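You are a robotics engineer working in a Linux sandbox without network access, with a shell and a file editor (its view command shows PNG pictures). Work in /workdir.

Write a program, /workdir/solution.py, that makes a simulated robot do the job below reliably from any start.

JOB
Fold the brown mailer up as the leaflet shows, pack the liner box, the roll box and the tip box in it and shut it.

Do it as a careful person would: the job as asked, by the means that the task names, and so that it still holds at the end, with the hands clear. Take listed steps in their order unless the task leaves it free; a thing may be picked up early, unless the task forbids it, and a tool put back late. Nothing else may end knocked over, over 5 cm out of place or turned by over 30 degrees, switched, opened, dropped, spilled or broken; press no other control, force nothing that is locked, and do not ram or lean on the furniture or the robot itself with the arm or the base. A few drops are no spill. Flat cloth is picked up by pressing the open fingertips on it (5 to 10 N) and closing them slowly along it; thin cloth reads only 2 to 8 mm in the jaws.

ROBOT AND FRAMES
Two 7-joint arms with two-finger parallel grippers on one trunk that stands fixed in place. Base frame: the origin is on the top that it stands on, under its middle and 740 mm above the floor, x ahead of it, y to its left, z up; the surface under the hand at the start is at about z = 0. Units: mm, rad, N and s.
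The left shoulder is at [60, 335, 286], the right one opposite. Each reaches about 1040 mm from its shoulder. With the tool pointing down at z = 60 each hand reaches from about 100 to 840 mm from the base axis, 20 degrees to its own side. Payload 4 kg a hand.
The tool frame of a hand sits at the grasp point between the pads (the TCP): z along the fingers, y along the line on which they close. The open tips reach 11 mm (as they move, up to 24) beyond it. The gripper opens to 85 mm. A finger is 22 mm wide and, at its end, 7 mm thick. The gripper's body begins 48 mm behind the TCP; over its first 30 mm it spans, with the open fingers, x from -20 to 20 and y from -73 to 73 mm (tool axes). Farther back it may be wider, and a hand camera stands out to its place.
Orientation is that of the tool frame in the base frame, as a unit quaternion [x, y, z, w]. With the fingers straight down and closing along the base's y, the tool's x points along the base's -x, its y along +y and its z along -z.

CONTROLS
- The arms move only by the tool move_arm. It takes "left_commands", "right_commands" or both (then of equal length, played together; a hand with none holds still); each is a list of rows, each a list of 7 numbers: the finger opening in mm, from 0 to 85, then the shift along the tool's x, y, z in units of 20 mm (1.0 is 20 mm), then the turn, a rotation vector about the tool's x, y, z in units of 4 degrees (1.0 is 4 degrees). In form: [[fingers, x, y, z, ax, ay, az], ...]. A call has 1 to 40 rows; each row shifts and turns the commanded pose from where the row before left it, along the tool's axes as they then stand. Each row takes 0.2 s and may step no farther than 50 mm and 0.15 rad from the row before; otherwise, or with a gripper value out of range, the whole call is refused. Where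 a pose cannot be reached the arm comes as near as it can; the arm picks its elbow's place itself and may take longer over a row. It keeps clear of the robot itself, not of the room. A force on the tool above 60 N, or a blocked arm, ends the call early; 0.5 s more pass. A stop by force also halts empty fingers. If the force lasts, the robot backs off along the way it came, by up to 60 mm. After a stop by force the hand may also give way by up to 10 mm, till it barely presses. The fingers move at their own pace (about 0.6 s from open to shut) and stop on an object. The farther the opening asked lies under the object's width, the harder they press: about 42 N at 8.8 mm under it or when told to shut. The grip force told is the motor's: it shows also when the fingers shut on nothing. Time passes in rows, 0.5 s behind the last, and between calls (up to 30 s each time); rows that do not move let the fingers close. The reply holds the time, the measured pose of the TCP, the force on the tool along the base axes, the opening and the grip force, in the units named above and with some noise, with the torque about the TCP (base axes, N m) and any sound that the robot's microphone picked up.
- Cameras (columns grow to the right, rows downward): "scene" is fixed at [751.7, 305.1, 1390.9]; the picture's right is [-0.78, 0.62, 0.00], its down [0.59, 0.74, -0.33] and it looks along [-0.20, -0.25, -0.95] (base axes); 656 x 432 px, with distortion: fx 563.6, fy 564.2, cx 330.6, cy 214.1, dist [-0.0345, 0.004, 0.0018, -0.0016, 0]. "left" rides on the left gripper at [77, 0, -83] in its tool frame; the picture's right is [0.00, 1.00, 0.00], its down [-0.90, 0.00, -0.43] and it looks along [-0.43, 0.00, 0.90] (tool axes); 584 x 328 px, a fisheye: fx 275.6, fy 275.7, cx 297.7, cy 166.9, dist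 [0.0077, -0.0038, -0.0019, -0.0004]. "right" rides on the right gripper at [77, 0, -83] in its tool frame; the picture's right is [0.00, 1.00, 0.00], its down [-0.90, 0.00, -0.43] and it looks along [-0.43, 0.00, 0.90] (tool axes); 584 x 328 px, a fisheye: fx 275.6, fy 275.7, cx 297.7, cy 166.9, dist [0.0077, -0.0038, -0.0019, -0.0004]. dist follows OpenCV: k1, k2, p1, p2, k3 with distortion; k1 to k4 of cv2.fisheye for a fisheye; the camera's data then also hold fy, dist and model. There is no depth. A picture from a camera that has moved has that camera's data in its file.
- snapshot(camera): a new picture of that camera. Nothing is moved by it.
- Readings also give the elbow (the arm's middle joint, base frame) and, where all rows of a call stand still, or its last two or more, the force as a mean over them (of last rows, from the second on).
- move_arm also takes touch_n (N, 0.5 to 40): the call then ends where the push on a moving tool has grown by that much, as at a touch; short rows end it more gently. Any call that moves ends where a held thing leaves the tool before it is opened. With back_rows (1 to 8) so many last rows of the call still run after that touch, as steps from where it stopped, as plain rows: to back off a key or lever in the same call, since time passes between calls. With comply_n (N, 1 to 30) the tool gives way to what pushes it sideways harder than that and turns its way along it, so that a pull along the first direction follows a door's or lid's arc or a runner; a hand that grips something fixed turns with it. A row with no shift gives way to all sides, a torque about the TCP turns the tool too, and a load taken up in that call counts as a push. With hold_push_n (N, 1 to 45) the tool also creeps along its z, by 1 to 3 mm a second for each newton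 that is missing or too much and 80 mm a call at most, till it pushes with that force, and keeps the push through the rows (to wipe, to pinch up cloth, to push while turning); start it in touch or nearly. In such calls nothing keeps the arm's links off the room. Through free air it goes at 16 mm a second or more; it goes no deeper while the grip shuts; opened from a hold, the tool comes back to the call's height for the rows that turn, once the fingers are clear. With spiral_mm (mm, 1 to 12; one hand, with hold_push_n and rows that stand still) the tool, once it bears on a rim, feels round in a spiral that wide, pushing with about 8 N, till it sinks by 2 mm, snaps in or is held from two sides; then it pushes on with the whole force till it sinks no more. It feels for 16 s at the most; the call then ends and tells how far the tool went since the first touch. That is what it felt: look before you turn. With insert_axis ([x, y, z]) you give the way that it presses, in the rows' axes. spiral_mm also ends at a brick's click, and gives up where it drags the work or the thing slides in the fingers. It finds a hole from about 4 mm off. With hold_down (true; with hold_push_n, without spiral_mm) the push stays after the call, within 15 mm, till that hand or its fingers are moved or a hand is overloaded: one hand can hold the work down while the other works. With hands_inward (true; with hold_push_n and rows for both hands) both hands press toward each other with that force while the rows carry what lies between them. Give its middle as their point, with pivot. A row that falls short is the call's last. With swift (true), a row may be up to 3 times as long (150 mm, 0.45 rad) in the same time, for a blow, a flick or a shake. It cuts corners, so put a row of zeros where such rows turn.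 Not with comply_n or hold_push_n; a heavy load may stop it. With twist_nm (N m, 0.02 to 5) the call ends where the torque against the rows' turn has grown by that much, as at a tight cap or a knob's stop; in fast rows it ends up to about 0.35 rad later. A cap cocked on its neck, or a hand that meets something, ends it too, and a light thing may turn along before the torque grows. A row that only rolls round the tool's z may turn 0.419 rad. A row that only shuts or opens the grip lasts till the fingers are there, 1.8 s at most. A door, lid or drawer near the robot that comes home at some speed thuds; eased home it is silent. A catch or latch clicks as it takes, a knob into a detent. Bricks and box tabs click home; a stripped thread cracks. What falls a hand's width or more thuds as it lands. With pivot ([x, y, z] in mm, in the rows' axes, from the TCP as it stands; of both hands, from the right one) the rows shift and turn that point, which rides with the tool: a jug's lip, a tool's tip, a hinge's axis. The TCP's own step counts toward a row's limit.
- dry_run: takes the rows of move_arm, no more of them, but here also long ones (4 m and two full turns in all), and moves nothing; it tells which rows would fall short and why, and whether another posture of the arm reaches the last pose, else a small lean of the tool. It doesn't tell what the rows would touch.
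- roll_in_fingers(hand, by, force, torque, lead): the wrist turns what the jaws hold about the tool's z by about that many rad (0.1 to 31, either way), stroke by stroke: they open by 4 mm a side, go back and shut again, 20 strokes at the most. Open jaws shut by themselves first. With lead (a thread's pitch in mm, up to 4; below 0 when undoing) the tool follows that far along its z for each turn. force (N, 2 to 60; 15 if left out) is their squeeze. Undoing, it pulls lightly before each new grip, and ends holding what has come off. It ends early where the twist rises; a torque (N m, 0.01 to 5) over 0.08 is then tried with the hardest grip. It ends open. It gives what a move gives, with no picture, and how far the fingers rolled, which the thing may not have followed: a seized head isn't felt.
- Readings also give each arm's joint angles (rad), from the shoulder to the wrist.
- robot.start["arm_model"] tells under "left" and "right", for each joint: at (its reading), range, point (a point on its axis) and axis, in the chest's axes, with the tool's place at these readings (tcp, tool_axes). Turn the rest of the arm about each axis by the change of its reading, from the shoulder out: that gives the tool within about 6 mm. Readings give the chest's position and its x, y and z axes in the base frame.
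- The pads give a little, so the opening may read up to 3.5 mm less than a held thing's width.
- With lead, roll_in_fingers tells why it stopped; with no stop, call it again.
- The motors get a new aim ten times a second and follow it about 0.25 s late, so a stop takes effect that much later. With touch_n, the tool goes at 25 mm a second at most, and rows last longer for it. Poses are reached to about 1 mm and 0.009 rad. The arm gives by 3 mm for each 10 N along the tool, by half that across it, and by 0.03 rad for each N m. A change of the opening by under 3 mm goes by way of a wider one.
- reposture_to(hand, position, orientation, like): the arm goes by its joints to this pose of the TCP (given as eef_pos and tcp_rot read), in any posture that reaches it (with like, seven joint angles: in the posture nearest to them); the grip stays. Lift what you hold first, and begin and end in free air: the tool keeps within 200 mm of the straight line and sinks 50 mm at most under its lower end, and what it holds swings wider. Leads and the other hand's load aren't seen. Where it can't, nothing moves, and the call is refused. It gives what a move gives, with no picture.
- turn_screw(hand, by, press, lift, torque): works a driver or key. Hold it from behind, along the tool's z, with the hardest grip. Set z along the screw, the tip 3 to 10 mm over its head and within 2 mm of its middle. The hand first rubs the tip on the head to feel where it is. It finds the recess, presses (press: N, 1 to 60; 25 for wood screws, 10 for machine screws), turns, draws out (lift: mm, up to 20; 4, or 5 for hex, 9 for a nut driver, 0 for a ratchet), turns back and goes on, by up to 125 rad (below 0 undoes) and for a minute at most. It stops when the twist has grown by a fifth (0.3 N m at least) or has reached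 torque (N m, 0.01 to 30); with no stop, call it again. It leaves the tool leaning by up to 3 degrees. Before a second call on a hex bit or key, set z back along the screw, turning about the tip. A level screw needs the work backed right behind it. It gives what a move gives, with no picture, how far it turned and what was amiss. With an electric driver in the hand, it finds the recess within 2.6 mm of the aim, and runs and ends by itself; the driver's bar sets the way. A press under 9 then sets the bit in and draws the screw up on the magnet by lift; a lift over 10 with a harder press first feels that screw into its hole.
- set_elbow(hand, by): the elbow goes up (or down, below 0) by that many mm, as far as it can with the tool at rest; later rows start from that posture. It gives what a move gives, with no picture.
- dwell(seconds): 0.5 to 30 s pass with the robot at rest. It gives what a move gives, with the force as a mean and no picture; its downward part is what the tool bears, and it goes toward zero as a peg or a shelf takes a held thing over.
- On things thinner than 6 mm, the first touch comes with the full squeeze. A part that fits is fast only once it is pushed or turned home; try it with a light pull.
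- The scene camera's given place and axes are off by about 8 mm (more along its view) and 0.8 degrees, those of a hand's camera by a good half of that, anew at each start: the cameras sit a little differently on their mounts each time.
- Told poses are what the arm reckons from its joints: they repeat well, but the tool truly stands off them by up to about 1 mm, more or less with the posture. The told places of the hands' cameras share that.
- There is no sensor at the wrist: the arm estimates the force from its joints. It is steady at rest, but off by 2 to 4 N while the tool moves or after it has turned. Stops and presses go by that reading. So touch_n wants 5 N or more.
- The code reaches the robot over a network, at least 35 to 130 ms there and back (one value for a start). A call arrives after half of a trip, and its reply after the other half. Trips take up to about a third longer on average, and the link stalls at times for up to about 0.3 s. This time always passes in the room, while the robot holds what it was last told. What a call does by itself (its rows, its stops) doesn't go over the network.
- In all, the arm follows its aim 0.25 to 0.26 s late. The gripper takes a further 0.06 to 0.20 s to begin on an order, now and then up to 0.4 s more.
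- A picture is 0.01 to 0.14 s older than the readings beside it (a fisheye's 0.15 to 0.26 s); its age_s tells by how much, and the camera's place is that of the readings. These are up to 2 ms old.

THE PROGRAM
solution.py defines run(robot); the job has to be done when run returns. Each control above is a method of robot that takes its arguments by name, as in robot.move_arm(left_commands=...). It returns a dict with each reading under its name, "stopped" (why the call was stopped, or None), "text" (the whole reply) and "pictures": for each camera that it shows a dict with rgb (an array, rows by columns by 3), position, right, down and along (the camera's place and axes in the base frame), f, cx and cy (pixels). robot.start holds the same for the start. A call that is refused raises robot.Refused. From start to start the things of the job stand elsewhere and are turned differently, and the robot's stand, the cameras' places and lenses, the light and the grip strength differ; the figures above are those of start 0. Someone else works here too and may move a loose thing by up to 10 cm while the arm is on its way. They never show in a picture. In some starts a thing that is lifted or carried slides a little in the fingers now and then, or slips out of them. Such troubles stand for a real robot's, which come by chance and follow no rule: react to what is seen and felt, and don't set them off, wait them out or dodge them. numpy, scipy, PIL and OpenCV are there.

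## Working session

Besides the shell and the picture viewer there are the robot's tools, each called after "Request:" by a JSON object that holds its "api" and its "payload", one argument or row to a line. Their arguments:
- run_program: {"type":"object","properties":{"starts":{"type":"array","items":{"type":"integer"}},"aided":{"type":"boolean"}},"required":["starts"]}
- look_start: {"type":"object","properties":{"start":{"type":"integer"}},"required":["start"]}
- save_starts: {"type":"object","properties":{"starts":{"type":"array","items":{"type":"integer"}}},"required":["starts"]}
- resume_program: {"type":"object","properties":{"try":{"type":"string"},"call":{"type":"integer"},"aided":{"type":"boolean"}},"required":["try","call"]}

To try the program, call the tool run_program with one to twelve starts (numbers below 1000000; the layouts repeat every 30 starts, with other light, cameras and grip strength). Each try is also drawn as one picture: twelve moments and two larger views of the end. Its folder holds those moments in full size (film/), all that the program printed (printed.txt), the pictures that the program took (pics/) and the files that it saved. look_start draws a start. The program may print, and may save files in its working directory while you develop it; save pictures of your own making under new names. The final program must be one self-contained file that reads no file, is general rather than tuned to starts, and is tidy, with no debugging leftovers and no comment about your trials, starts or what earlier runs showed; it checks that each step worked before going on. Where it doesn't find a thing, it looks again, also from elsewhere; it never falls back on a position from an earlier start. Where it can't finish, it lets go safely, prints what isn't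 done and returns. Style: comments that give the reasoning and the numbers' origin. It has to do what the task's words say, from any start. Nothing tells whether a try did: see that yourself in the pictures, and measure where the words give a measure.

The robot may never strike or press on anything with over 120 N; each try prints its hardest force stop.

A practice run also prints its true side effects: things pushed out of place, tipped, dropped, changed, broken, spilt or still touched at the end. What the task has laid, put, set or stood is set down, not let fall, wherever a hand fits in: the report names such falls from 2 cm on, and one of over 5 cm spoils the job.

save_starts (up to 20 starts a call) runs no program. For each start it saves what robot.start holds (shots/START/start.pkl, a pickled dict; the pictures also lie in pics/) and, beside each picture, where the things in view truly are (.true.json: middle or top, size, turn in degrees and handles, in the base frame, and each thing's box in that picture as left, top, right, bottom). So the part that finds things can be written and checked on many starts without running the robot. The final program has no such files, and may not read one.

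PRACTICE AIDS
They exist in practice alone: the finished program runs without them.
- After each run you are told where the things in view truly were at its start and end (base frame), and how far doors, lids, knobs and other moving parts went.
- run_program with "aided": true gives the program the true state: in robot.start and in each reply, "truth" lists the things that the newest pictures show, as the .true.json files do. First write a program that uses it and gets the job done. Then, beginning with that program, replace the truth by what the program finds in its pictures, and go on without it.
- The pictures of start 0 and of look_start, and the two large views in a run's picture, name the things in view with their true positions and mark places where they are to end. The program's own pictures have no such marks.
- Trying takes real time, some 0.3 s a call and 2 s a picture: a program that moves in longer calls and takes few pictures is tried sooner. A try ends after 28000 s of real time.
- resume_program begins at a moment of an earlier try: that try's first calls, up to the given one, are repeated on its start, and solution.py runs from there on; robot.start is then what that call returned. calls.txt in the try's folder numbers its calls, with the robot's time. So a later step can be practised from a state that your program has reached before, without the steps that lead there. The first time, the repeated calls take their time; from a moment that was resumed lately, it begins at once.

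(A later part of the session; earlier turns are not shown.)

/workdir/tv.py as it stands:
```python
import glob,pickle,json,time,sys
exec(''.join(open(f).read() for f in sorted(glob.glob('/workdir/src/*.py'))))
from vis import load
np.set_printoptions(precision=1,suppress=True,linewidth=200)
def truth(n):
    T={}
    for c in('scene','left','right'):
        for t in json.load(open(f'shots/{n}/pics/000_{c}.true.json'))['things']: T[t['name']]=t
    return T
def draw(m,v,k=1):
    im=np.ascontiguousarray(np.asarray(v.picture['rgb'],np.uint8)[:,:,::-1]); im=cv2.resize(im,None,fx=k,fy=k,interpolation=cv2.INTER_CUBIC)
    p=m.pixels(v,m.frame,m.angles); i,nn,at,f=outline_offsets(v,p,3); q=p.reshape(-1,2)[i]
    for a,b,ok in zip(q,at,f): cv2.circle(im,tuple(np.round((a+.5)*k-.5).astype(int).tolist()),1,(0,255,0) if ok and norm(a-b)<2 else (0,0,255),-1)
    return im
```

```bash
cd /workdir && wc -l src/*.py && cat mk && cat src/6_boxes.py
```

```text
  156 src/1_geometry.py
  117 src/2_model.py
  220 src/3_vision.py
  300 src/4_arms.py
  179 src/5_look.py
  256 src/6_boxes.py
  426 src/7_folds.py
  178 src/8_job.py
 1832 total
#!/bin/bash
cd /workdir
if [ -n "$1" ]; then cat src/*.py dev.py $1 > solution.py; else cat src/*.py > solution.py; fi
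python -c "import ast;ast.parse(open('/workdir/solution.py').read())"

# ---------------------------------------------------------- handling the boxes

# Tip heights: boxes are carried just clear of each other, so that one that
# slips out falls flat and not far; only over the mailer's rim (74) higher.
CARRY, OVER_RIM, HOVER = 40, 102, 115
# Where each box goes in the mailer: x, y, the height it stands at, the camera's
# azimuth and the hand's lean away from the nearer side wall.  The floor
# (180 x 115) has no room for all three plus the fingers, so the liner box lies across the others.
PLACES = {'roll box': (-33, 2, 3, -90, 8), 'tip box': (33, 2, 3, -90, -8), 'liner box': (0, -8, 19, 0, 0)}

# The robot's mast and its arms' feet, each with the distance from it at which a hand still fits round a box.
POSTS = ((vec(0, 0, 0), 112), (vec(60, 335, 0), 132), (vec(60, -335, 0), 132))


def leeway(points):
    """How much farther from the posts these places on the table are than a grip needs."""
    return np.min([norm(points - post) - needed for post, needed in POSTS], axis=0)


def way_out(bench, point):
    """Places from `point` to free room before or beside the mailer, clear of its lid and wings and the robot's mast."""
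    frame = bench.mailer.frame if bench.mailer.fixed else WORKPLACE
    x, y, z = frame.into(point)
    if abs(x) < 200 and y < -90:
        stops = [(x / 2, -150)]
    elif y < 50 or z > 280 or not bench.mailer.fixed:
        stops = [(np.clip(x, -245, 245), -60)]
    else:
        stops = [(np.sign(x) * 250, min(y, 250)), (np.sign(x) * 245, -60)]
    return [frame.out((*stop, 0)) for stop in ((x, y), *stops)]


def way_to(bench, hand, point, azimuth, gap):
    """Base-frame poses that take a hand, empty or with a box, to above `point`; it turns in free room."""
    arms = bench.arms
    now = arms.aim[hand]

    def height(place):
        if hand not in arms.held:
            return HOVER
        x, y, _ = bench.mailer.frame.into(place)
        near = np.interp(max(abs(x) - 165, -y - 125), (0, 25), (1, 0)) * bool(bench.mailer.fixed)
        return CARRY + near * (OVER_RIM - CARRY)

    def leg(stops, azimuth):
        places = [place for a, b in zip(stops, stops[1:]) for place in np.linspace(a, b, 2 + int(norm(b - a) / 36))[1:]]
        return [reaching(hand, (*place[:2], height(place)), azimuth, gap)[0] for place in [stops[0], *places]]

    out, back = way_out(bench, now.tip), way_out(bench, point)[::-1]
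    first, second = leg(out, attitude(now.R, hand)[1]), leg([out[-1], *back], azimuth)
    first = [pose.raised(now.p[2]) for pose in first]
    return first + arms.between(hand, first[-1], second[0]) + second[1:]


def choose_grip(frame, hands):
    """Hands and camera azimuths that take a box across its width; first those with least lean and most room for the camera."""
    choices = []
    for hand, azimuth in itertools.product(hands, (frame.yaw, frame.yaw + 180)):
        pose, angle = reaching(hand, frame.origin, azimuth)
        camera = frame.origin + 80 * pose.R[:, 0]
        room = min(norm((camera - post)[:2]) for post, _ in POSTS)
        inward = -pose.R[1, 0] * np.sign(frame.origin[1]) * (frame.origin[0] > 300)
        cost = (2 * angle + 3 * (hand == 'left') + max(0, 150 - room) / 8 + 3 * inward
                + max(0, wrist_turn(pose, hand) - 135))
        choices.append((cost, hand, azimuth))
    return [choice[1:] for choice in sorted(choices)]


def step_aside(bench, hand):
    """Take the idle arm out to its own side, where its upper arm stands upright and leaves the table free."""
    arms = bench.arms
    pose = tip_at((145, np.sign(SHOULDER[hand][1]) * 650, 330), upright(0))
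    if norm(arms.aim[hand].p - pose.p) > 20:
        corner = tip_at((400, SHOULDER[hand][1] * 1.2, 330), upright(0))
        arms.travel({hand: corner}, 314)
        arms.go(hand, pose)


def approach(bench, hand, point, azimuth, gap, onward):
    """Go above `point` if the robot can follow the way there and the poses `onward`.  Tells whether it could."""
    arms = bench.arms
    step_aside(bench, OTHER[hand])
    if arms.tip(hand)[2] > 280:
        arms.face({hand: onward[-1]}, 0)
    way = way_to(bench, hand, point, azimuth, gap)
    if norm((arms.tip(hand) - point)[:2]) < 130 and arms.tip(hand)[2] < 150:
        way = arms.between(hand, arms.pose(hand), way[-1])
    if not arms.can_reach({hand: way[::-2][::-1] + onward}):
        return False
    arms.go(hand, *way, way[-1])
    arms.lift_elbow(hand)
    return True


def room_for(bench, name, yaw, taken, spare):
    """The Plan's cells where the box, turned so, surely lies on the table, outside `taken` and with `spare` mm of leeway."""
    points = Plan.points()
    free = Plan.cover([cv2.convexHull(np.float32([point[:2] for point in bench.footholds]))[:, 0]]) & (1 - taken)
    others = Plan.cover([box_corners(other, frame, (8, 26))[:4] for other, frame in bench.boxes.items() if other != name])
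    body, with_fingers = (Plan.stamp([box_corners(name, Frame(yaw=yaw), margin)[:4]], 16) for margin in ((3, 3), (3, 8)))
    roomy = (points[..., 0] > 30) & (norm(points) > 150) & (leeway(points) > spare)
    return roomy & (cv2.erode(free, body) > 0) & (cv2.dilate(others, with_fingers) == 0)


def draw_out(bench, name):
    """Drag a box from where no hand fits round it to the nearest free place, by a fingertip that leans away from the post."""
    arms, mailer, place = bench.arms, bench.mailer, bench.boxes[name]
    taken = cv2.dilate(Plan.cover(np.split(folded_edges(mailer.frame, mailer.angles)[0], EDGE_STARTS)), disc(5))
    free = Plan.points()[room_for(bench, name, place.yaw, taken, max(0, leeway(place.origin)) + 35)]
    if not len(free):
        raise GiveUp(f'no hand fits round the {name}, and there is no free place for it')
    goal = free[norm(free - place.origin).argmin()]
    post = min((post for post, _ in POSTS), key=lambda post: norm(place.origin - post))
    away = heading(place.origin - post)
    hands = sorted(HANDS, key=lambda hand: -norm(SHOULDER[hand] - post))
    for hand, tilt, azimuth in itertools.product(hands, (22, 32), (away + 90, away - 90, away)):
        R = turn((-sind(away), cosd(away), 0), tilt) @ upright(azimuth)
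        before, above = (tip_over(*point[:2], BOX_HEIGHT + 10, R) for point in (goal, place.origin))
        onward = [before.shifted(0, 0, 20), above, above.shifted(0, 0, -14), before.shifted(0, 0, -14)]
        if wrist_turn(above, hand) < 155 and approach(bench, hand, goal, azimuth, 0, onward):
            break
    else:
        raise GiveUp(f'neither hand can reach the {name}')
    arms.go(hand, *onward[:2], step=25)
    del bench.boxes[name]
    if not arms.feel(hand, 0, 0, -17):
        raise Trouble(f'missed the {name}')
    # 2 mm deeper, the arm's give presses with some 12 N; the fingertip grips the carton better than the table does.
    pressed = arms.pose(hand).shifted(0, 0, -2)
    arms.go(hand, pressed, pressed.shifted(*(goal - place.origin)), step=8)
    arms.go(hand, before.shifted(0, 0, 20), reaching(hand, (*goal[:2], HOVER), azimuth)[0], step=25)
    bench.boxes[name] = Frame(*goal[:2], place.yaw)


def hover_over(bench, name, hands):
    """Bring an open hand above the box and look at it from there.  Gives the hand and its azimuth."""
    arms, opening = bench.arms, BOXES[name][1] + 26
    for _ in range(5):
        bench.locate([name])
        arms.frame, expected = BASE, bench.boxes[name]
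        for hand, azimuth in choose_grip(expected, hands) if leeway(expected.origin) > 0 else ():
            if approach(bench, hand, expected.origin, azimuth, opening,
                        [reaching(hand, (*expected.origin[:2], 8), azimuth, opening)[0]]):
                break
        else:
            draw_out(bench, name)
            continue
        seen = [candidate for candidate in find_box(name, arms.view(hand), bench.mailer.mounts[hand])
                if norm(candidate[1].origin - expected.origin) < 160]
        if not seen:
            del bench.boxes[name]
            continue
        misfit, bench.boxes[name] = min(seen, key=lambda candidate: candidate[0])
        found = bench.boxes[name]
        if misfit < 2.5 and norm(found.origin - expected.origin) < 25 and abs(wrap(found.yaw - expected.yaw, 180)) < 15:
            return hand, azimuth + wrap(found.yaw - azimuth, 180)
    raise Trouble(f'got no clear view of the {name}')


def grip_height(name):
    """How high above a box's foot the tips take it; higher on the liner box, as they end over the other two."""
    return 8 if name == 'liner box' else 4


def pick(bench, name, hands=HANDS):
    """Take a box across its width.  Gives the hand and where the box stood."""
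    arms, width = bench.arms, BOXES[name][1]
    hand, azimuth = hover_over(bench, name, hands)
    # From here until it is set down again, nothing is sure about the box's place.
    place = bench.boxes.pop(name)
    x, y, _ = place.origin
    R = reaching(hand, (x, y, 8), azimuth)[0].R
    # A leaning hand stays higher by as much as its lower finger dips.
    grip = tip_at((x, y, max(grip_height(name), 2.5 + 30 * abs(R[2, 1]) + 11 * abs(R[2, 0]))), R, width)
    arms.go(hand, grip.opened(width + 26).shifted(0, 0, 18))
    if arms.go(hand, grip.opened(width + 26), step=5, touch_n=10):
        raise Trouble(f'a finger came down on the {name}')
    # 6 mm under the width squeezes with some 22 N: ample, and the carton keeps its shape.
    arms.go(hand, *[grip.opened(width - 6)] * 4)
    if not width - 4 < arms.gap(hand) < width + 4:
        raise Trouble(f'missed the {name}')
    arms.held[hand] = width
    arms.go(hand, arms.pose(hand).shifted(0, 0, 30), step=15)
    return hand, place


def set_down(arms, hand, pose, play):
    """Lower the box to about where `pose` would have it, till it touches, and open the fingers by `play`.

    Tells whether it did so: a box that touches higher up than two others would stand is kept.
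    """
    if not arms.go(hand, pose.shifted(0, 0, 14), step=5, touch_n=10):
        arms.feel(hand, 0, 0, -19, newtons=5)
    elif arms.tip(hand)[2] > 55:
        return False
    width = arms.held.pop(hand)
    arms.go(hand, *[arms.pose(hand).opened(width + play)] * 3)
    return True


def put_on_table(bench, hand, name, place):
    arms, width = bench.arms, BOXES[name][1]
    arms.frame = BASE
    azimuth = choose_grip(place, (hand,))[0][1]
    arms.go(hand, *way_to(bench, hand, place.origin, azimuth, width - 6))
    R = reaching(hand, place.origin, azimuth)[0].R
    if not set_down(arms, hand, tip_at(place.out((0, 0, grip_height(name))), R, width).opened(width - 6), 14):
        raise Trouble(f'something is in the way of the {name}')
    arms.go(hand, arms.pose(hand).shifted(0, 0, HOVER))
    bench.boxes[name] = place


def parking_place(bench, name, taken):
    """A hand that reaches the box, and the nearest free place for it that is surely on the table and within that hand's reach."""
    points, origin = Plan.points(), bench.boxes[name].origin
    reach = {hand: norm(points[..., :2] - SHOULDER[hand][:2]) for hand in HANDS}
    choices = []
    for yaw in range(0, 180, 15):
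        fits = room_for(bench, name, yaw, taken, 8)
        for hand in HANDS:
            tilt = reaching(hand, origin, 0)[1]
            cost = np.where(fits & (REACH[0] < reach[hand]) & (reach[hand] < REACH[1] - 20), norm(points - origin), np.inf)
            if tilt < 16 and np.isfinite(cost.min()):
                choices.append((cost.min() + 25 * tilt, hand, Frame(*points.reshape(-1, 3)[cost.argmin(), :2], yaw)))
    if not choices:
        raise GiveUp(f'there is no free place for the {name}')
    return min(choices, key=lambda choice: choice[0])[1:]


def park(bench, name, taken):
    """Move a box out of the room that the blank will sweep."""
    hand, place = parking_place(bench, name, taken)
    pick(bench, name, (hand,))
    put_on_table(bench, hand, name, place)


def pack(bench, name):
    """Put a box in its place in the mailer."""
    arms, width = bench.arms, BOXES[name][1]
    hand, old_place = pick(bench, name)
    x, y, z, azimuth, tilt = PLACES[name]
    if azimuth == 0 and hand == 'left':
        azimuth = 180
    frame = bench.mailer.frame
    arms.go(hand, *way_to(bench, hand, frame.out((x, -60, 0)), frame.yaw + azimuth, width - 6))
    arms.frame = frame
    pose = tip_at((x, y, z + grip_height(name)), lean(tilt, 0, azimuth), width).opened(width - 6)
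    arms.go(hand, pose.raised(OVER_RIM + 12), step=20)
    if not set_down(arms, hand, pose, 6):
        arms.go(hand, arms.pose(hand).raised(OVER_RIM + 24))
        put_on_table(bench, hand, name, old_place)
        raise Trouble(f'the {name} met the rim')
    out = arms.pose(hand).shifted(*(-90 * pose.R[:, 2]))
    arms.go(hand, out, out.shifted(0, -30, 25), step=20)
```

```bash
cd /workdir && cat src/8_job.py && cat dev.py && cat stub.py && cat t3.py
```

```text
# ------------------------------------------------------------------ the job

def recover(bench):
    """Let go of everything gently: a box is set down where it is, a pinch opened, the hold on the mailer ended last."""
    arms = bench.arms
    for hand in sorted(HANDS, key=lambda hand: hand in arms.pressing):
        try:
            if hand in arms.held:
                arms.feel(hand, 0, 0, -arms.tip(hand)[2], newtons=5)
                arms.go(hand, *[arms.pose(hand).opened(arms.held.pop(hand) + 8)] * 3)
            elif arms.gap(hand) > 1.2:
                # Card that springs back would wedge between fingers that are only half open.
                arms.let_go(hand, 30 if hand in arms.pressing else 85)
            elif hand in arms.pressing:
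                arms.let_go(hand)
            if arms.tip(hand)[2] < 280:
                arms.withdraw(hand, 130, least=70)
        except Trouble as trouble:
            print(f'While letting go: {trouble}')


def until(bench, what, step, done, tries=4):
    """Do a step, and again if `done` then finds that it did not work."""
    def guarded(action, *arguments):
        try:
            return action(*arguments)
        except Trouble as trouble:
            print(f'{what}: {trouble}')
            recover(bench)
            return None

    for attempt in range(tries):
        guarded(step, attempt)
        worked = guarded(done)
        if worked or worked is None and done():
            return
    raise GiveUp(f'{what}: no success in {tries} tries')


def fold_until(bench, what, step, folds, least):
    """Fold till the pictures show the angles in `least`; `folds` is as for Bench.watch."""
    def done():
        bench.watch(folds)
        return all(bench.mailer.angles[name] >= angle for name, angle in least.items())

    until(bench, what, step, done)


def place_blank(bench):
    """Clear the blank's way of boxes, and slide and turn it to the workplace."""
    mailer = bench.mailer
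    bench.arms.unwind()
    if not bench.survey(BOXES, blank=True):
        raise GiveUp('could not find the blank and all three boxes')
    # The table surely lies under the arms' feet, the blank's base and the boxes, and so between them.
    bench.footholds = [shoulder + 45 * vec(cosd(a), sind(a), 0) for shoulder in SHOULDER.values() for a in range(0, 360, 45)]
    bench.footholds += [vec(-40, 0, 0), *flat_outlines(mailer.frame)[0], *(frame.origin for frame in bench.boxes.values())]

    def in_the_way(direction):
        room = swept_room(slide_path(mailer.frame, direction))
        return [name for name, frame in bench.boxes.items() if np.any(Plan.cover([box_corners(name, frame)[:4]]) & room)]

    direction = min((1, -1), key=lambda d: 70 * len(in_the_way(d)) + d * (WORKPLACE.yaw - mailer.frame.yaw) % 360)

    def step(attempt):
        bench.locate(BOXES)
        path = slide_path(mailer.frame, direction)
        if not in_the_way(direction):
            return slide_blank(bench, path)
        for name in in_the_way(direction):
            park(bench, name, cv2.dilate(swept_room(path), disc(2)))

    def done():
        views = bench.watch()
        seen = {name: bench.agreed_box(name, views) for name in BOXES}
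        bench.boxes.update({name: frame for name, frame in seen.items() if frame})
        return norm(mailer.frame.origin - WORKPLACE.origin) < 15 and abs(wrap(mailer.frame.yaw - WORKPLACE.yaw)) < 4

    until(bench, 'Turning the blank', step, done, tries=14)


def raise_front(bench):
    ears = {('front ear', side): (-20, -40, 8) for side in HAND}
    fold_until(bench, 'Front wall', lambda attempt: fold_front(bench, attempt), {'front': (86, 0, 104), **ears}, {'front': 68})


def raise_back(bench):
    folds = {'back': (78, 0, 96), 'lid': (-28, -48, 40), **{('back ear', side): (-16, -40, 8) for side in HAND}}
    fold_until(bench, 'Back wall', lambda attempt: fold_back(bench, attempt), folds, {'back': 62})


def swing_ears(bench):
    for side in HAND:
        ears, wall = [('back ear', side), ('front ear', side)], ('inner wall', side)
        fold_until(bench, 'Ears', lambda attempt: fold_ears(bench, side),
                   {**dict.fromkeys(ears, (87, -32, 96)), wall: (26, 0, 48)}, {**dict.fromkeys(ears, 70), wall: 14})


def roll_sides(bench):
    """The left wall, held by the base; then the right one, held by the left wall, as the hands would meet inside."""
    arms, mailer = bench.arms, bench.mailer

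    def left_wall(attempt):
        if mailer.angles['lid'] < -12 or min(mailer.angles['front'], mailer.angles['back']) < 83:
            square_walls(bench, -1)
        # Turned and leaning so, the holding hand keeps 20 from the other one's open fingers and 7 from the card.
        hold_base(arms, 'right', 29, -9, lean(13, -4, -60))
        fold_side(bench, -1)
        arms.let_go('right')

    def right_wall(attempt):
        hold_wall(arms)
        fold_side(bench, 1)
        leave_wall(arms, -1)

    for side, step in ((-1, left_wall), (1, right_wall)):
        def done():
            loose = [name for name in SPRUNG_BACK if (name, side) not in mailer.fixed]
            folds = {(name, side): (mailer.angles[name, side], 0, SPRUNG_BACK[name] + 16) for name in loose}
            bench.watch({'lid': (mailer.angles['lid'], -32, 24), **folds})
            return not loose

        until(bench, f'The {HAND[side]} side wall', step, done)


def pack_boxes(bench):
    arms, mailer = bench.arms, bench.mailer

    def within(frame):
        return all(np.abs(mailer.frame.into(frame.origin)[:2]) < (72, 40))

    for name, (_, _, z, *_) in PLACES.items():
        def inside(views):
            return [misfit for view in views for misfit, frame in find_box(name, view, mailer.mounts[view.camera], z)
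                    if within(frame)]

        def done():
            hands = [min(HANDS, key=lambda hand: norm(arms.aim[hand].p - mailer.frame.origin))]
            misfits = inside(bench.watch(hands=hands)) or inside(bench.look_from(*LOOKOUTS[2], hands))
            # A box that shows only in part, as after a slip, counts as packed if it is nowhere on the table.
            return bool(misfits) and (min(misfits) < 6 or not bench.survey([name]) or within(bench.boxes[name]))

        until(bench, f'Packing the {name}', lambda attempt: pack(bench, name), done, tries=7)
    bench.watch()


def fold_wings(bench):
    for side in HAND:
        fold_until(bench, 'Wings', lambda attempt: fold_wing(bench, side),
                   {('wing', side): (94, -8, 104), 'lid': (-8, -32, 24)}, {('wing', side): 80})


def bend_tuck(bench):
    fold_until(bench, 'Tuck flap', lambda attempt: fold_tuck(bench, attempt),
               {'tuck': (58, 0, 80), 'lid': (-10, -32, 24)}, {'tuck': 35})


def close_lid(bench):
    fold_until(bench, 'Lid', lambda attempt: shut_lid(bench, attempt),
               {'lid': (90, 0, 90), 'tuck': (90, 10, 106)}, {'lid': 85})


STEPS = (('turn the blank', place_blank), ('raise the front wall', raise_front), ('raise the back wall', raise_back),
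         ('fold the ears in', swing_ears), ('roll the side walls in', roll_sides), ('pack the boxes', pack_boxes),
         ('fold the wings', fold_wings), ('fold the tuck flap', bend_tuck), ('shut the lid', close_lid))


def run(robot):
    bench = Bench(robot)
    for number, (_, step) in enumerate(STEPS):
        try:
            step(bench)
        except (GiveUp, Trouble) as reason:
            recover(bench)
            print(f'Stopped: {reason}.  Not done: ' + ', '.join(name for name, _ in STEPS[number:]) + '.')
            return
    print('The mailer is folded, packed and shut.')

# ================= dev tail
import time as _t, pickle as _pk, glob as _gl, traceback as _tb, sys as _sy
np.set_printoptions(precision=1,suppress=True,linewidth=200)
_log=open('log.txt','w'); _T={}; _Q={}; _A={}; _N=[0]; _B=[None]; _t0=_t.time()
def log(*a):
    _log.write(' '.join(str(x) for x in a)+'\n'); _log.flush()
print=log
def _short(n):
    w=n.replace('brown mailer','').split(); return ''.join(x[0] for x in w).upper() if len(w)>1 else w[0]
_KEY={'FW':'front','BW':'back','lid':'lid','TF':'tuck',**{c+k:(n,s) for c,s in(('R',1),('L',-1)) for k,n in(('FE','front ear'),('BE','back ear'),('LW','wing'),('OW','outer wall'),('WT','wall top'),('IW','inner wall'))}}
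def _truth(reply):
    o=''
    for t in reply.get('truth',[]):
        _T[t['name']]=t
        if 'now' in t:
            k=_short(t['name'])
            if abs(_A.get(k,0)-t['now'])>=1.5: o+=f"{k} {t['now']:.0f} "; _A[k]=t['now']
    return o
def _merr(f):
    if 'brown mailer' not in _T or f is None: return ''
    m=_T['brown mailer']; d=f.into(vec(*m['centre'])); return f"M[{d[0]:.0f} {d[1]:.0f} y{wrap(m['yaw']-f.yaw):.0f}"+(f" t{m['tilt']}]" if m['tilt'] else ']')
_call=Arms.call
def call(s,control,**k):
    try: r=_call(s,control,**k)
    except Trouble as e: log('REFUSED',e); raise
    _N[0]+=1; o=f'#{_N[0]}'; ch=_truth(r)
    fr=_sy._getframe(1)
    while fr.f_code.co_name in('play','move','go','feel','travel','face','swing','press','wait','view','let_go','push','withdraw'): fr=fr.f_back
    if control=='move_arm':
        for h in HANDS:
            if h+'_commands' in k or h in s.pressing and fr.f_code.co_name=='fold_side':
                o+=f" {h[0].upper()}{np.round(s.tip(h)).astype(int)} F{np.round(vec(*r[h+'_contact_force'])@s.frame.R).astype(int)}"+(f' g{s.gap(h):.0f}' if .6<s.gap(h)<84 else '')
    if control!='snapshot':
        for h in HANDS:
            if h+'_commands' in k or k.get('hand')==h:
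                q=vec(*r[h+'_joint angles']); g=np.array(s.robot.start['arm_model'][h]['range']); near=np.flatnonzero((q<g[:,0]+.12)|(q>g[:,1]-.12))
                P=s.measured(h,0); w=P.p-WRIST*P.R[:,2]-SHOULDER[h]; e=vec(*r[h+'_elbow'])-SHOULDER[h]; w/=norm(w); e-=w*(e@w); up=vec(0,0,1)-w*w[2]; up/=norm(up)
                sw=np.degrees(np.arctan2(e@np.cross(w,up)*(1 if h=='right' else -1),e@up))
                if len(near) or not -12<sw<48: o+=f" !{h[0]} sw{sw:.0f}"+''.join(f' q{i+1}={q[i]:.2f}' for i in near)
    ex=[l for l in r['text'].split('\n') if not l.startswith(('t:','left_','right_','chest','hardest','stops so','left joints','right joints')) and 'as much as was asked' not in l and control!='snapshot']
    if control=='set_elbow': o+=' SET_ELBOW'
    if control not in('snapshot','reposture_to') or ch or ex or len(o)>6: log(o,fr.f_code.co_name if control!='dwell' else 'dwell','|',_merr(_B[0].mailer.frame),ch,'TEXT '+' '.join(ex)[:200] if ex else '')
    return r
Arms.call=call
_can=Arms.can_reach
def can_reach(s,p):
    real=s.robot
    class R:
        Refused=real.Refused
        def dry_run(_,**k):
            r=real.dry_run(**k); _N[0]+=1
            if 'every row is in reach' not in r['text']: log('   DRY',r['text'][:260].replace('\n',' '))
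            return r
    s.robot=R()
    try: return _can(s,p)
    finally: s.robot=real
Arms.can_reach=can_reach
_fit=Mailer.fit
def fit(s,views,free=(),*a,**k):
    q=_fit(s,views,free,*a,**k); inv={v:k for k,v in _KEY.items()}
    log(f'FIT {q:.2f} at {s.frame.origin[:2]} {wrap(s.frame.yaw):.1f} true-est',_merr(s.frame),' '.join(f"{inv[n]} {s.angles[n]:.0f}"+(f"/{_A.get(inv[n],0):.0f}" if _T else '') for n in free))
    _pk.dump((s.frame.origin,s.frame.yaw,s.angles,s.mounts,free,dict(_A),_T.get('brown mailer'),[(v.camera,v.picture) for v in views]),open(f'fit{_N[0]:03d}.pkl','wb'))
    return q
Mailer.fit=fit
def _wrapbox(f):
    def g(bench,name,*a):
        r=f(bench,name,*a); b=bench.boxes.get(name,BASE); t=_T.get(name)
        log(f.__name__,name,r,b.origin[:2],f'{b.yaw:.0f}',*(['err',b.origin[:2]-t['centre'][:2],f"{wrap(b.yaw-t['yaw'],180):.0f}"] if t and f.__name__!='pack' else [bench.mailer.frame.into(vec(*t['centre'])),t['yaw'],t['tilt']] if t else []))
        return r
    return g
hover_over=_wrapbox(hover_over); park=_wrapbox(park); pack=_wrapbox(pack)
def _state(b):
    m,a=b.mailer,b.arms; F=lambda f:(f.origin[0],f.origin[1],f.yaw)
    return dict(n=_N[0],frame=F(m.frame),angles=m.angles,fixed=m.fixed,mounts=m.mounts,boxes={k:F(f) for k,f in b.boxes.items()},aim={h:tuple(p) for h,p in a.aim.items()},foot=b.footholds,A=_A)
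def dev(robot,first=0,last=99,src=None,state=None):
    b=Bench(robot); _B[0]=b; _truth(robot.start)
    if src:
        S=_pk.load(open(_gl.glob(f'/workdir/runs/{src}/state{state or first}.pkl')[0],'rb')); m=b.mailer
        m.frame=Frame(*S['frame']); m.angles,m.fixed,m.mounts=S['angles'],S['fixed'],S['mounts']; b.boxes={k:Frame(*f) for k,f in S['boxes'].items()}
        b.arms.aim={h:Pose(*p) for h,p in S['aim'].items()}; b.arms.frame=m.frame; b.footholds=S['foot']; _N[0]=S['n']; _A.update(S['A'])
    for i,(name,step) in enumerate(STEPS):
        if not first<=i<=last: continue
        log(f'=== {i} {name} after call {_N[0]} wall {_t.time()-_t0:.0f}')
        try: step(b)
        except Exception as e:
            log('ABORT',repr(e),'' if isinstance(e,(GiveUp,Trouble)) else _tb.format_exc()[-900:]); return
        _pk.dump(_state(b),open(f'state{i+1}.pkl','wb'))
    log(f'END call {_N[0]} wall {_t.time()-_t0:.0f}',{k:round(v) for k,v in _A.items()})
def run(robot): dev(robot)
exec(open('tv.py').read())
class B: pass
for n in range(30):
    T=truth(n); F=lambda k:Frame(*T[k]['centre'][:2],T[k]['yaw']); b=B(); b.mailer=Mailer(); m=b.mailer; m.frame=F('brown mailer'); b.boxes={k:F(k) for k in BOXES}; t0=time.time()
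    b.footholds=[s+45*vec(cosd(a),sind(a),0) for s in SHOULDER.values() for a in range(0,360,45)]+[vec(-40,0,0),*flat_outlines(m.frame)[0],*(f.origin for f in b.boxes.values())]
    def way(d):
        room=swept_room(slide_path(m.frame,d)); return [k for k,f in b.boxes.items() if np.any(Plan.cover([box_corners(k,f)[:4]])&room)]
    d=min((1,-1),key=lambda d:70*len(way(d))+d*(WORKPLACE.yaw-m.frame.yaw)%360); o=f'{n} dir{d}'
    path=slide_path(m.frame,d)
    for k in way(d):
        
        try: h,p=parking_place(b,k,cv2.dilate(swept_room(path),disc(2)))
        except GiveUp: h,p='-',None
        pass; o+=f' {k[0]}:{h[0]}'+(f'({p.origin[0]:.0f},{p.origin[1]:.0f},{p.yaw})' if p else ' NONE')
        if p: b.boxes[k]=p
    o+=' |'
    for i in range(5):
        S=cage_strokes(slide_path(m.frame,d),b.boxes)
        if not S: o+=' STUCK'; break
        fr,g=S[0]; m.frame=fr[-1]; o+=f" {g['right'][0][:2]}{'f'*(g['left'][1]+g['right'][1])}->{m.frame.yaw:.0f} l{max(cage_pose(h,f,*g[h])[1] for h in HANDS for f in fr)}"
        if norm(m.frame.origin-WORKPLACE.origin)<1: break
    o+=' | '+' '.join(f"{k[0]}:{choose_grip(b.boxes[k],HANDS)[0][0][0]}{reaching(choose_grip(b.boxes[k],HANDS)[0][0],b.boxes[k].origin,0)[1]}" for k in BOXES)
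    print(o,f'{time.time()-t0:.1f}s')
```

```bash
cd /workdir && cat src/1_geometry.py src/4_arms.py
```

```text
"""Fold the brown mailer, pack the three small boxes in it and shut it.

The blank is first slid round until its lid points away from the robot, so
that each hand has one side of it to itself.  The folds then follow the
leaflet: front and back wall, ears, side walls, (packing,) wings and tuck
flap, lid.  The hand cameras locate the mailer and check it after every step.

Lengths are mm and angles degrees.  The mailer's frame has its origin on the
table under the middle of the base panel, X along the base's length and Y
toward the lid.  `side` is +1 for the +X side, which the right hand serves,
and -1 for the other.
"""
import itertools
import re
from typing import NamedTuple

import cv2
import numpy as np
from scipy.optimize import least_squares
from scipy.spatial.transform import Rotation

HANDS = ('left', 'right')
HAND = {1: 'right', -1: 'left'}
OTHER = {'left': 'right', 'right': 'left'}
SHOULDER = {'left': np.array([60., 335., 286.]), 'right': np.array([60., -335., 286.])}


class Trouble(Exception):
    """A step went wrong in a way that looking again and repeating it may mend."""


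class GiveUp(Exception):
    """The job cannot be finished."""


# ------------------------------------------------------------------ geometry

def vec(*numbers):
    return np.array(numbers, float)


def sind(angle):
    return np.sin(np.radians(angle))


def cosd(angle):
    return np.cos(np.radians(angle))


def heading(v):
    return np.degrees(np.arctan2(v[1], v[0]))


def wrap(angle, period=360):
    return (angle + period / 2) % period - period / 2


def norm(v):
    return np.linalg.norm(v, axis=-1)


def turn(axis, angle):
    """Rotation matrix about a unit axis."""
    return Rotation.from_rotvec(vec(*axis) * np.radians(angle)).as_matrix()


class Pose(NamedTuple):
    """The TCP's place, the tool's axes (as columns) and the finger opening."""
    p: np.ndarray
    R: np.ndarray
    gap: float

    def shifted(self, *by):
        return Pose(self.p + vec(*by), self.R, self.gap)

    def raised(self, z):
        return self.shifted(0, 0, max(0, z - self.p[2]))

    def opened(self, gap):
        return Pose(self.p, self.R, gap)

    @property
    def tip(self):
        return self.p + self.R[:, 2] * tip_length(self.gap)


class Frame:
    """A place on the table with a heading."""

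    def __init__(self, x=0., y=0., yaw=0.):
        self.origin, self.yaw, self.R = vec(x, y, 0), yaw, turn((0, 0, 1), yaw)

    def out(self, thing):
        """Points or a pose, from this frame into the base frame."""
        if isinstance(thing, Pose):
            return Pose(self.out(thing.p), self.R @ thing.R, thing.gap)
        return np.asarray(thing) @ self.R.T + self.origin

    def into(self, thing):
        """Points or a pose, from the base frame into this one."""
        if isinstance(thing, Pose):
            return Pose(self.into(thing.p), self.R.T @ thing.R, thing.gap)
        return (np.asarray(thing) - self.origin) @ self.R

    def moved(self, dx, dy, dyaw=0.):
        return Frame(self.origin[0] + dx, self.origin[1] + dy, self.yaw + dyaw)


BASE = Frame()


def tip_length(gap):
    """How far the fingertips reach beyond the TCP: they swing forward as they shut."""
    return float(np.interp(gap, (0, 10, 20, 30, 40, 50, 60, 70, 80, 85),
                           (24.2, 24.1, 23.6, 22.8, 21.7, 20.1, 18.1, 15.6, 12.5, 10.8)))


def tilted(rotvec, azimuth):
    """Tool axes: fingers down, camera toward `azimuth`, then tipped by `rotvec`."""
    c, s = cosd(azimuth), sind(azimuth)
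    return Rotation.from_rotvec(rotvec).as_matrix() @ np.array([[c, s, 0], [s, -c, 0], [0, 0, -1]])


def tipping(up):
    """The rotation vector that takes the vertical into the direction `up`."""
    axis = np.cross((0, 0, 1), up)
    return axis / max(norm(axis), 1e-9) * np.arctan2(norm(axis), up[2])


def lean(to_x, to_y, azimuth):
    """Tool axes of a hand whose body leans by these angles toward +x and +y."""
    return tilted(tipping(vec(np.tan(np.radians(to_x)), np.tan(np.radians(to_y)), 1)), azimuth)


def upright(azimuth):
    return lean(0, 0, azimuth)


def tip_at(point, R, gap=0, offset=(0, 0, 0)):
    """The pose that puts the fingertips' middle, plus `offset` in tool axes, at `point`."""
    return Pose(vec(*point) - R @ (vec(0, 0, tip_length(gap)) + offset), R, gap)


# The shut fingers end in a block of 22 x 14 that widens to 24 within 5 mm.
TIP_CORNERS = np.array([(x, y, z) for x in (-11, 11) for y, z in ((7, 0), (-7, 0), (12, -5), (-12, -5))], float)


def tip_against(point, normal, R):
    """The pose in which the shut fingertips just touch the plane through `point`, on its `normal` side."""
    return tip_at(point - normal * (TIP_CORNERS @ R.T @ normal).min(), R)


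def tip_over(x, y, z, R):
    """The pose with the shut fingertips over (x, y) and their lowest corner at height z."""
    return tip_against(vec(x, y, z), vec(0, 0, 1), R)


# -------------------------------------------------------------------- moving

# The last joint stops where the camera points back at the arm's own elbow, so
# each hand turns only within the full circle that begins at this azimuth.
AZIMUTH_FROM = {'right': -130, 'left': -230}
# By the arm model, the wrist lies 310 behind the TCP and keeps 243 to 735 from the shoulder.
WRIST = 310
REACH = (260, 718)


def attitude(R, hand):
    """Base-frame tool axes as (tipping, azimuth), the azimuth within that wrist's own circle."""
    tip = tipping(-R[:, 2])
    azimuth = heading(Rotation.from_rotvec(-tip).apply(R[:, 0]))
    return tip, (azimuth - AZIMUTH_FROM[hand]) % 360 + AZIMUTH_FROM[hand]


def wrist_turn(pose, hand):
    """About how far the last joint is from the middle of its range at this base-frame pose."""
    return abs(attitude(pose.R, hand)[1] - heading(pose.p - SHOULDER[hand]))


def within_wrist(hand, point, azimuth):
    """The azimuth nearest to this one that leaves the last joint (175 either way) some room at that place."""
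    middle = heading(point - SHOULDER[hand]) + (15 if hand == 'right' else -15)
    return float(np.clip(azimuth, middle - 155, middle + 155))


def outside_of(hand, wrist):
    """The level direction across an arm, away from the robot's middle."""
    return turn((0, 0, 1), heading(wrist - SHOULDER[hand]))[:, 1] * np.sign(SHOULDER[hand][1])


def posture(model, chest, hand, pose):
    """Joint angles for a base-frame pose, by the arm's model, with the elbow up and swung 17 degrees outward."""
    side = 1 if hand == 'right' else -1

    def misses(joints):
        R, shift, places = np.eye(3), chest, []
        for angle, at, point, axis in zip(joints, model['at'], np.array(model['point']), np.array(model['axis'])):
            places.append(R @ point + shift)
            step = turn(axis / norm(axis), np.degrees(angle - at))
            R, shift = R @ step, R @ (point - step @ point) + shift
        elbow, wrist = places[3] - SHOULDER[hand], places[5] - SHOULDER[hand]
        return [*(R @ model['tcp'] + shift - pose.p) / 300,
                *Rotation.from_matrix(pose.R.T @ R @ np.transpose(model['tool_axes'])).as_rotvec(),
                elbow @ outside_of(hand, places[5]) / norm(np.cross(elbow, wrist / norm(wrist))) - sind(17)]

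    toward = np.radians(heading(pose.p - SHOULDER[hand]))
    last = side * (np.radians(attitude(pose.R, hand)[1]) - toward) - .3
    return least_squares(misses, [side * toward - .5, .5, -.7, 1.6, .25, 1.2, last], max_nfev=20).x.tolist()


def reaching(hand, point, azimuth, gap=0):
    """The base-frame pose with the tips at `point`, leaning no more than the arm needs, and that lean."""
    outward = vec(*point) - SHOULDER[hand]
    across = turn((0, 0, 1), heading(outward))[:, 1]
    for angle in sorted(range(-30, 31), key=abs):
        pose = tip_at(point, turn(across, angle) @ upright(azimuth), gap)
        if REACH[0] < norm(pose.p - WRIST * pose.R[:, 2] - SHOULDER[hand]) < REACH[1]:
            break
    return pose, abs(angle)


def eased(hand, pose):
    """A base-frame pose, tipped about its fingertips as far as it takes to keep the wrist 252 from the shoulder."""
    wrist = pose.p - WRIST * pose.R[:, 2] - SHOULDER[hand]
    axis = np.cross(wrist / norm(wrist), pose.R[:, 2])
    if norm(wrist) >= 252:
        return pose
    angle = min(15, np.degrees((252 - norm(wrist)) / WRIST / norm(axis)))
    return tip_at(pose.tip, turn(axis / norm(axis), angle) @ pose.R, pose.gap)


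def rows_between(a, b, count):
    """`count` equal move_arm rows that lead from one pose to the other."""
    rotvec = Rotation.from_matrix(a.R.T @ b.R).as_rotvec() / count
    rows, R = [], a.R
    for i in range(1, count + 1):
        gap = np.clip(a.gap + (b.gap - a.gap) * i / count, 0, 85)
        rows.append([float(n) for n in (gap, *(R.T @ (b.p - a.p) / count / 20), *(np.degrees(rotvec) / 4))])
        R = R @ Rotation.from_rotvec(rotvec).as_matrix()
    return rows


class Arms:
    """Moves the hands through poses given in the working frame, `self.frame`."""

    def __init__(self, robot):
        self.robot, self.reply, self.frame = robot, robot.start, BASE
        self.aim = {hand: self.measured(hand, self.gap(hand)) for hand in HANDS}
        self.held = {}
        self.pressing = set()
        self.clicks = 0

    def gap(self, hand):
        return float(np.clip(self.reply[hand + '_finger_gap'], 0, 85))

    def measured(self, hand, gap):
        R = Rotation.from_quat(self.reply[hand + '_tcp_rot']).as_matrix()
        return Pose(vec(*self.reply[hand + '_eef_pos']), R, gap)

    def rebase(self, hand):
        """Rows are relative: take up the measured pose wherever the robot has changed its own aim."""
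        self.aim[hand] = self.measured(hand, self.aim[hand].gap)

    def pose(self, hand):
        return self.frame.into(self.aim[hand])

    def tip(self, hand):
        return self.frame.into(self.measured(hand, self.gap(hand))).tip

    def call(self, control, **arguments):
        try:
            reply = getattr(self.robot, control)(**arguments)
        except self.robot.Refused as refusal:
            raise Trouble(f'{control} was refused: {refusal}')
        if control != 'snapshot':
            self.reply = reply
        self.clicks += reply['text'].count('click')
        return reply

    def view(self, camera):
        return View(camera, self.call('snapshot', camera=camera)['pictures'][camera])

    def wait(self, seconds):
        self.call('dwell', seconds=seconds)

    def move(self, paths, step=40, **options):
        """Play {hand: poses} together, at most `step` mm a row.  Tells whether a touch ended it."""
        length = max(map(len, paths.values()))
        goals = [{hand: eased(hand, self.frame.out(path[min(i, len(path) - 1)])) for hand, path in paths.items()}
                 for i in range(length)]
        for _ in range(6):
            rows, owner, aim = {hand: [] for hand in paths}, [], self.aim
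            for i, goal in enumerate(goals):
                count = max(1, *(int(np.ceil(max(norm(goal[hand].p - aim[hand].p) / step,
                                                 Rotation.from_matrix(aim[hand].R.T @ goal[hand].R).magnitude() / .135)))
                                 for hand in paths))
                for hand in paths:
                    rows[hand] += rows_between(aim[hand], goal[hand], count)
                owner, aim = owner + [i] * count, goal
            self.aim.update(aim)
            row = self.play(rows, options)
            if row is None or 'touch_n' in options and 'as much as was asked' in self.reply['text']:
                return row is not None
            if 'held thing' not in self.reply['text']:
                raise Trouble(self.reply['stopped'])
            # The grip's watch also fires when card merely slides off the fingers: go on from there.
            goals = goals[owner[row]:]
        raise Trouble('the move was stopped again and again')

    def play(self, rows, options):
        """Send rows, 40 to a call.  Gives the index of the row at which the robot stopped, if it did."""
        total = len(next(iter(rows.values())))
        for first in range(0, total, 40):
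            reply = self.call('move_arm', **{hand + '_commands': part[first:first + 40] for hand, part in rows.items()},
                              **options)
            short = [float(mm) for mm in re.findall(r'short by ([\d.]+) mm', reply['text'])]
            lost = [hand for hand, width in self.held.items() if self.gap(hand) < width - 4.5]
            if reply['stopped'] or max(short, default=0) > 3 or lost:
                for hand in HANDS:
                    self.rebase(hand)
                if lost:
                    self.held.clear()
                    raise Trouble('the box slipped out of the fingers')
                if not reply['stopped']:
                    raise Trouble('a pose was out of reach')
                row = re.search(r'stopped in row (\d+)', reply['text'])
                return min(first + int(row.group(1)) - 1, total - 1) if row else first
        return None

    def go(self, hand, *poses, step=40, **options):
        return self.move({hand: poses}, step, **options)

    def can_reach(self, paths):
        """Whether the robot says that it can follow {hand: poses}, which also keeps it clear of itself."""
        rows = {}
        for hand, path in paths.items():
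            poses = [self.aim[hand], *(eased(hand, self.frame.out(pose)) for pose in path)]
            poses += poses[-1:] * (max(map(len, paths.values())) - len(path))
            rows[hand + '_commands'] = [rows_between(a, b, 1)[0] for a, b in zip(poses, poses[1:])]
        try:
            return 'every row is in reach' in self.robot.dry_run(**rows)['text']
        except self.robot.Refused:
            return False

    def between(self, hand, a, b):
        """Poses from a on to b, the wrist turning the way round that its last joint allows."""
        (tip_a, from_a), (tip_b, to_b) = (attitude(self.frame.R @ pose.R, hand) for pose in (a, b))
        return [Pose(a.p + (b.p - a.p) * u, self.frame.R.T @ tilted(tip_a + (tip_b - tip_a) * u, from_a + (to_b - from_a) * u),
                     a.gap + (b.gap - a.gap) * u)
                for u in np.linspace(0, 1, 2 + int(abs(to_b - from_a) // 45))[1:]]

    def swing(self, hand, azimuth):
        """Turn the hand on the spot, by the joints, as near to that base-frame azimuth as the wrist gets here.

        Turned by rows, the arm shares the turn among all joints, and the elbow drifts into their limits.
        """
        now, start = self.aim[hand], self.robot.start
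        pose = Pose(now.p, upright(within_wrist(hand, now.p, attitude(upright(azimuth), hand)[1])), now.gap)
        try:
            self.call('reposture_to', hand=hand, position=pose.p.tolist(),
                      orientation=Rotation.from_matrix(pose.R).as_quat().tolist(),
                      like=posture(start['arm_model'][hand], vec(*start['chest position']), hand, pose))
        except Trouble:
            return
        self.aim[hand] = pose
        if self.reply['stopped']:
            self.rebase(hand)
            raise Trouble(self.reply['stopped'])

    def lift_elbow(self, hand):
        """Long moves by rows let the elbow sink inward, toward the robot's mast: bring it back up."""
        pose = self.aim[hand]
        sink = (SHOULDER[hand] - self.reply[hand + '_elbow']) @ outside_of(hand, pose.p - WRIST * pose.R[:, 2])
        if sink > 50:
            self.call('set_elbow', hand=hand, by=100)

    def face(self, poses, height):
        """Get ready to travel to these poses: rise to `height` and make any large turn there."""
        for hand, pose in poses.items():
            azimuth = attitude(self.frame.R @ pose.R, hand)[1]
            if abs(azimuth - attitude(self.aim[hand].R, hand)[1]) > 60:
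                if self.aim[hand].p[2] < height:
                    self.go(hand, self.pose(hand).raised(height))
                self.swing(hand, azimuth)

    def route(self, poses, height):
        """Ways for one or both hands to their poses, with the TCP at `height` or more in between, as {hand: poses}.

        The robot does not keep its hands apart, so each first moves out to its
        own side, there goes forward or back, and only then comes in.
        """
        def to_side(at, y):
            """Sideways to y; a hand that would pass the robot's mast on the way first moves 210 ahead of it."""
            passes = abs(y - at.p[1]) > 40 and min(at.p[1], y) < 120 and max(at.p[1], y) > -120
            ahead = at.shifted(max(0, 210 - at.p[0]) * passes, 0, 0)
            return [self.frame.into(stop) for stop in (at, ahead, ahead.shifted(0, y - at.p[1], 0))]

        legs = {}
        for hand, pose in poses.items():
            start, end = self.aim[hand].raised(height), self.frame.out(pose).raised(height)
            y = (max if hand == 'left' else min)(start.p[1], end.p[1])
            out, back = to_side(start, y), to_side(end, y)[::-1]
            legs[hand] = out, self.between(hand, out[-1], back[0]), [*back[1:], pose]
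        longest = max(len(across) for _, across, _ in legs.values())
        return {hand: out + across + across[-1:] * (longest - len(across)) + back for hand, (out, across, back) in legs.items()}

    def travel(self, poses, height):
        self.face(poses, height)
        self.move(self.route(poses, height))

    def unwind(self):
        """Lift both hands and turn their cameras forward; a wrist may start at either end of its range."""
        paths = {}
        for side, hand in HAND.items():
            pose = self.pose(hand).raised(330)
            forearm = heading(pose.p - WRIST * pose.R[:, 2] - self.reply[hand + '_elbow'])
            rough = forearm + side * np.degrees(self.reply[hand + '_joint angles'][6])
            azimuth = rough + wrap(attitude(pose.R, hand)[1] - rough)
            paths[hand] = [pose] + [Pose(pose.p, upright(a), 0) for a in np.linspace(azimuth, 0, 5)[1:]]
        self.move(paths)

    def feel(self, hand, *by, newtons=6):
        """Move slowly by that much or until the tool touches something.  Tells whether it did."""
        return self.go(hand, self.pose(hand).shifted(*by), step=3, touch_n=newtons)

    def push(self, hand, newtons, direction=(0, 0, -1)):
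        """Advance till the tool pushes with that force, and keep it up."""
        pose = self.pose(hand)
        self.go(hand, *[pose] * 8, hold_push_n=newtons, hold_down=True,
                insert_axis=[float(n) for n in pose.R.T @ direction])
        self.rebase(hand)

    def press(self, hand, newtons, direction=(0, 0, -1)):
        """Hold the mailer down for the other hand."""
        self.pressing.add(hand)
        self.push(hand, newtons, direction)
        if -vec(*self.reply[hand + '_contact_force']) @ self.frame.R @ direction < newtons / 2:
            raise Trouble('found nothing to press on')

    def let_go(self, hand, gap=None):
        """End a push, by opening or else by lifting.  The robot's aim lay deeper than the tool stood."""
        pose = self.pose(hand)
        if gap:
            self.go(hand, *[pose.opened(gap)] * 3)
        else:
            self.go(hand, pose.shifted(0, 0, 18))
        self.pressing.discard(hand)
        self.rebase(hand)

    def withdraw(self, hand, height, least=0):
        """Back the hand out along its fingers till their tips are at `height`, by `least` mm at the least."""
        pose = self.pose(hand)
        distance = np.clip((pose.tip[2] - height) / min(pose.R[2, 2], -.5), least, 150)
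        self.go(hand, pose.shifted(*(-distance * pose.R[:, 2])), step=20)
        self.rebase(hand)
```

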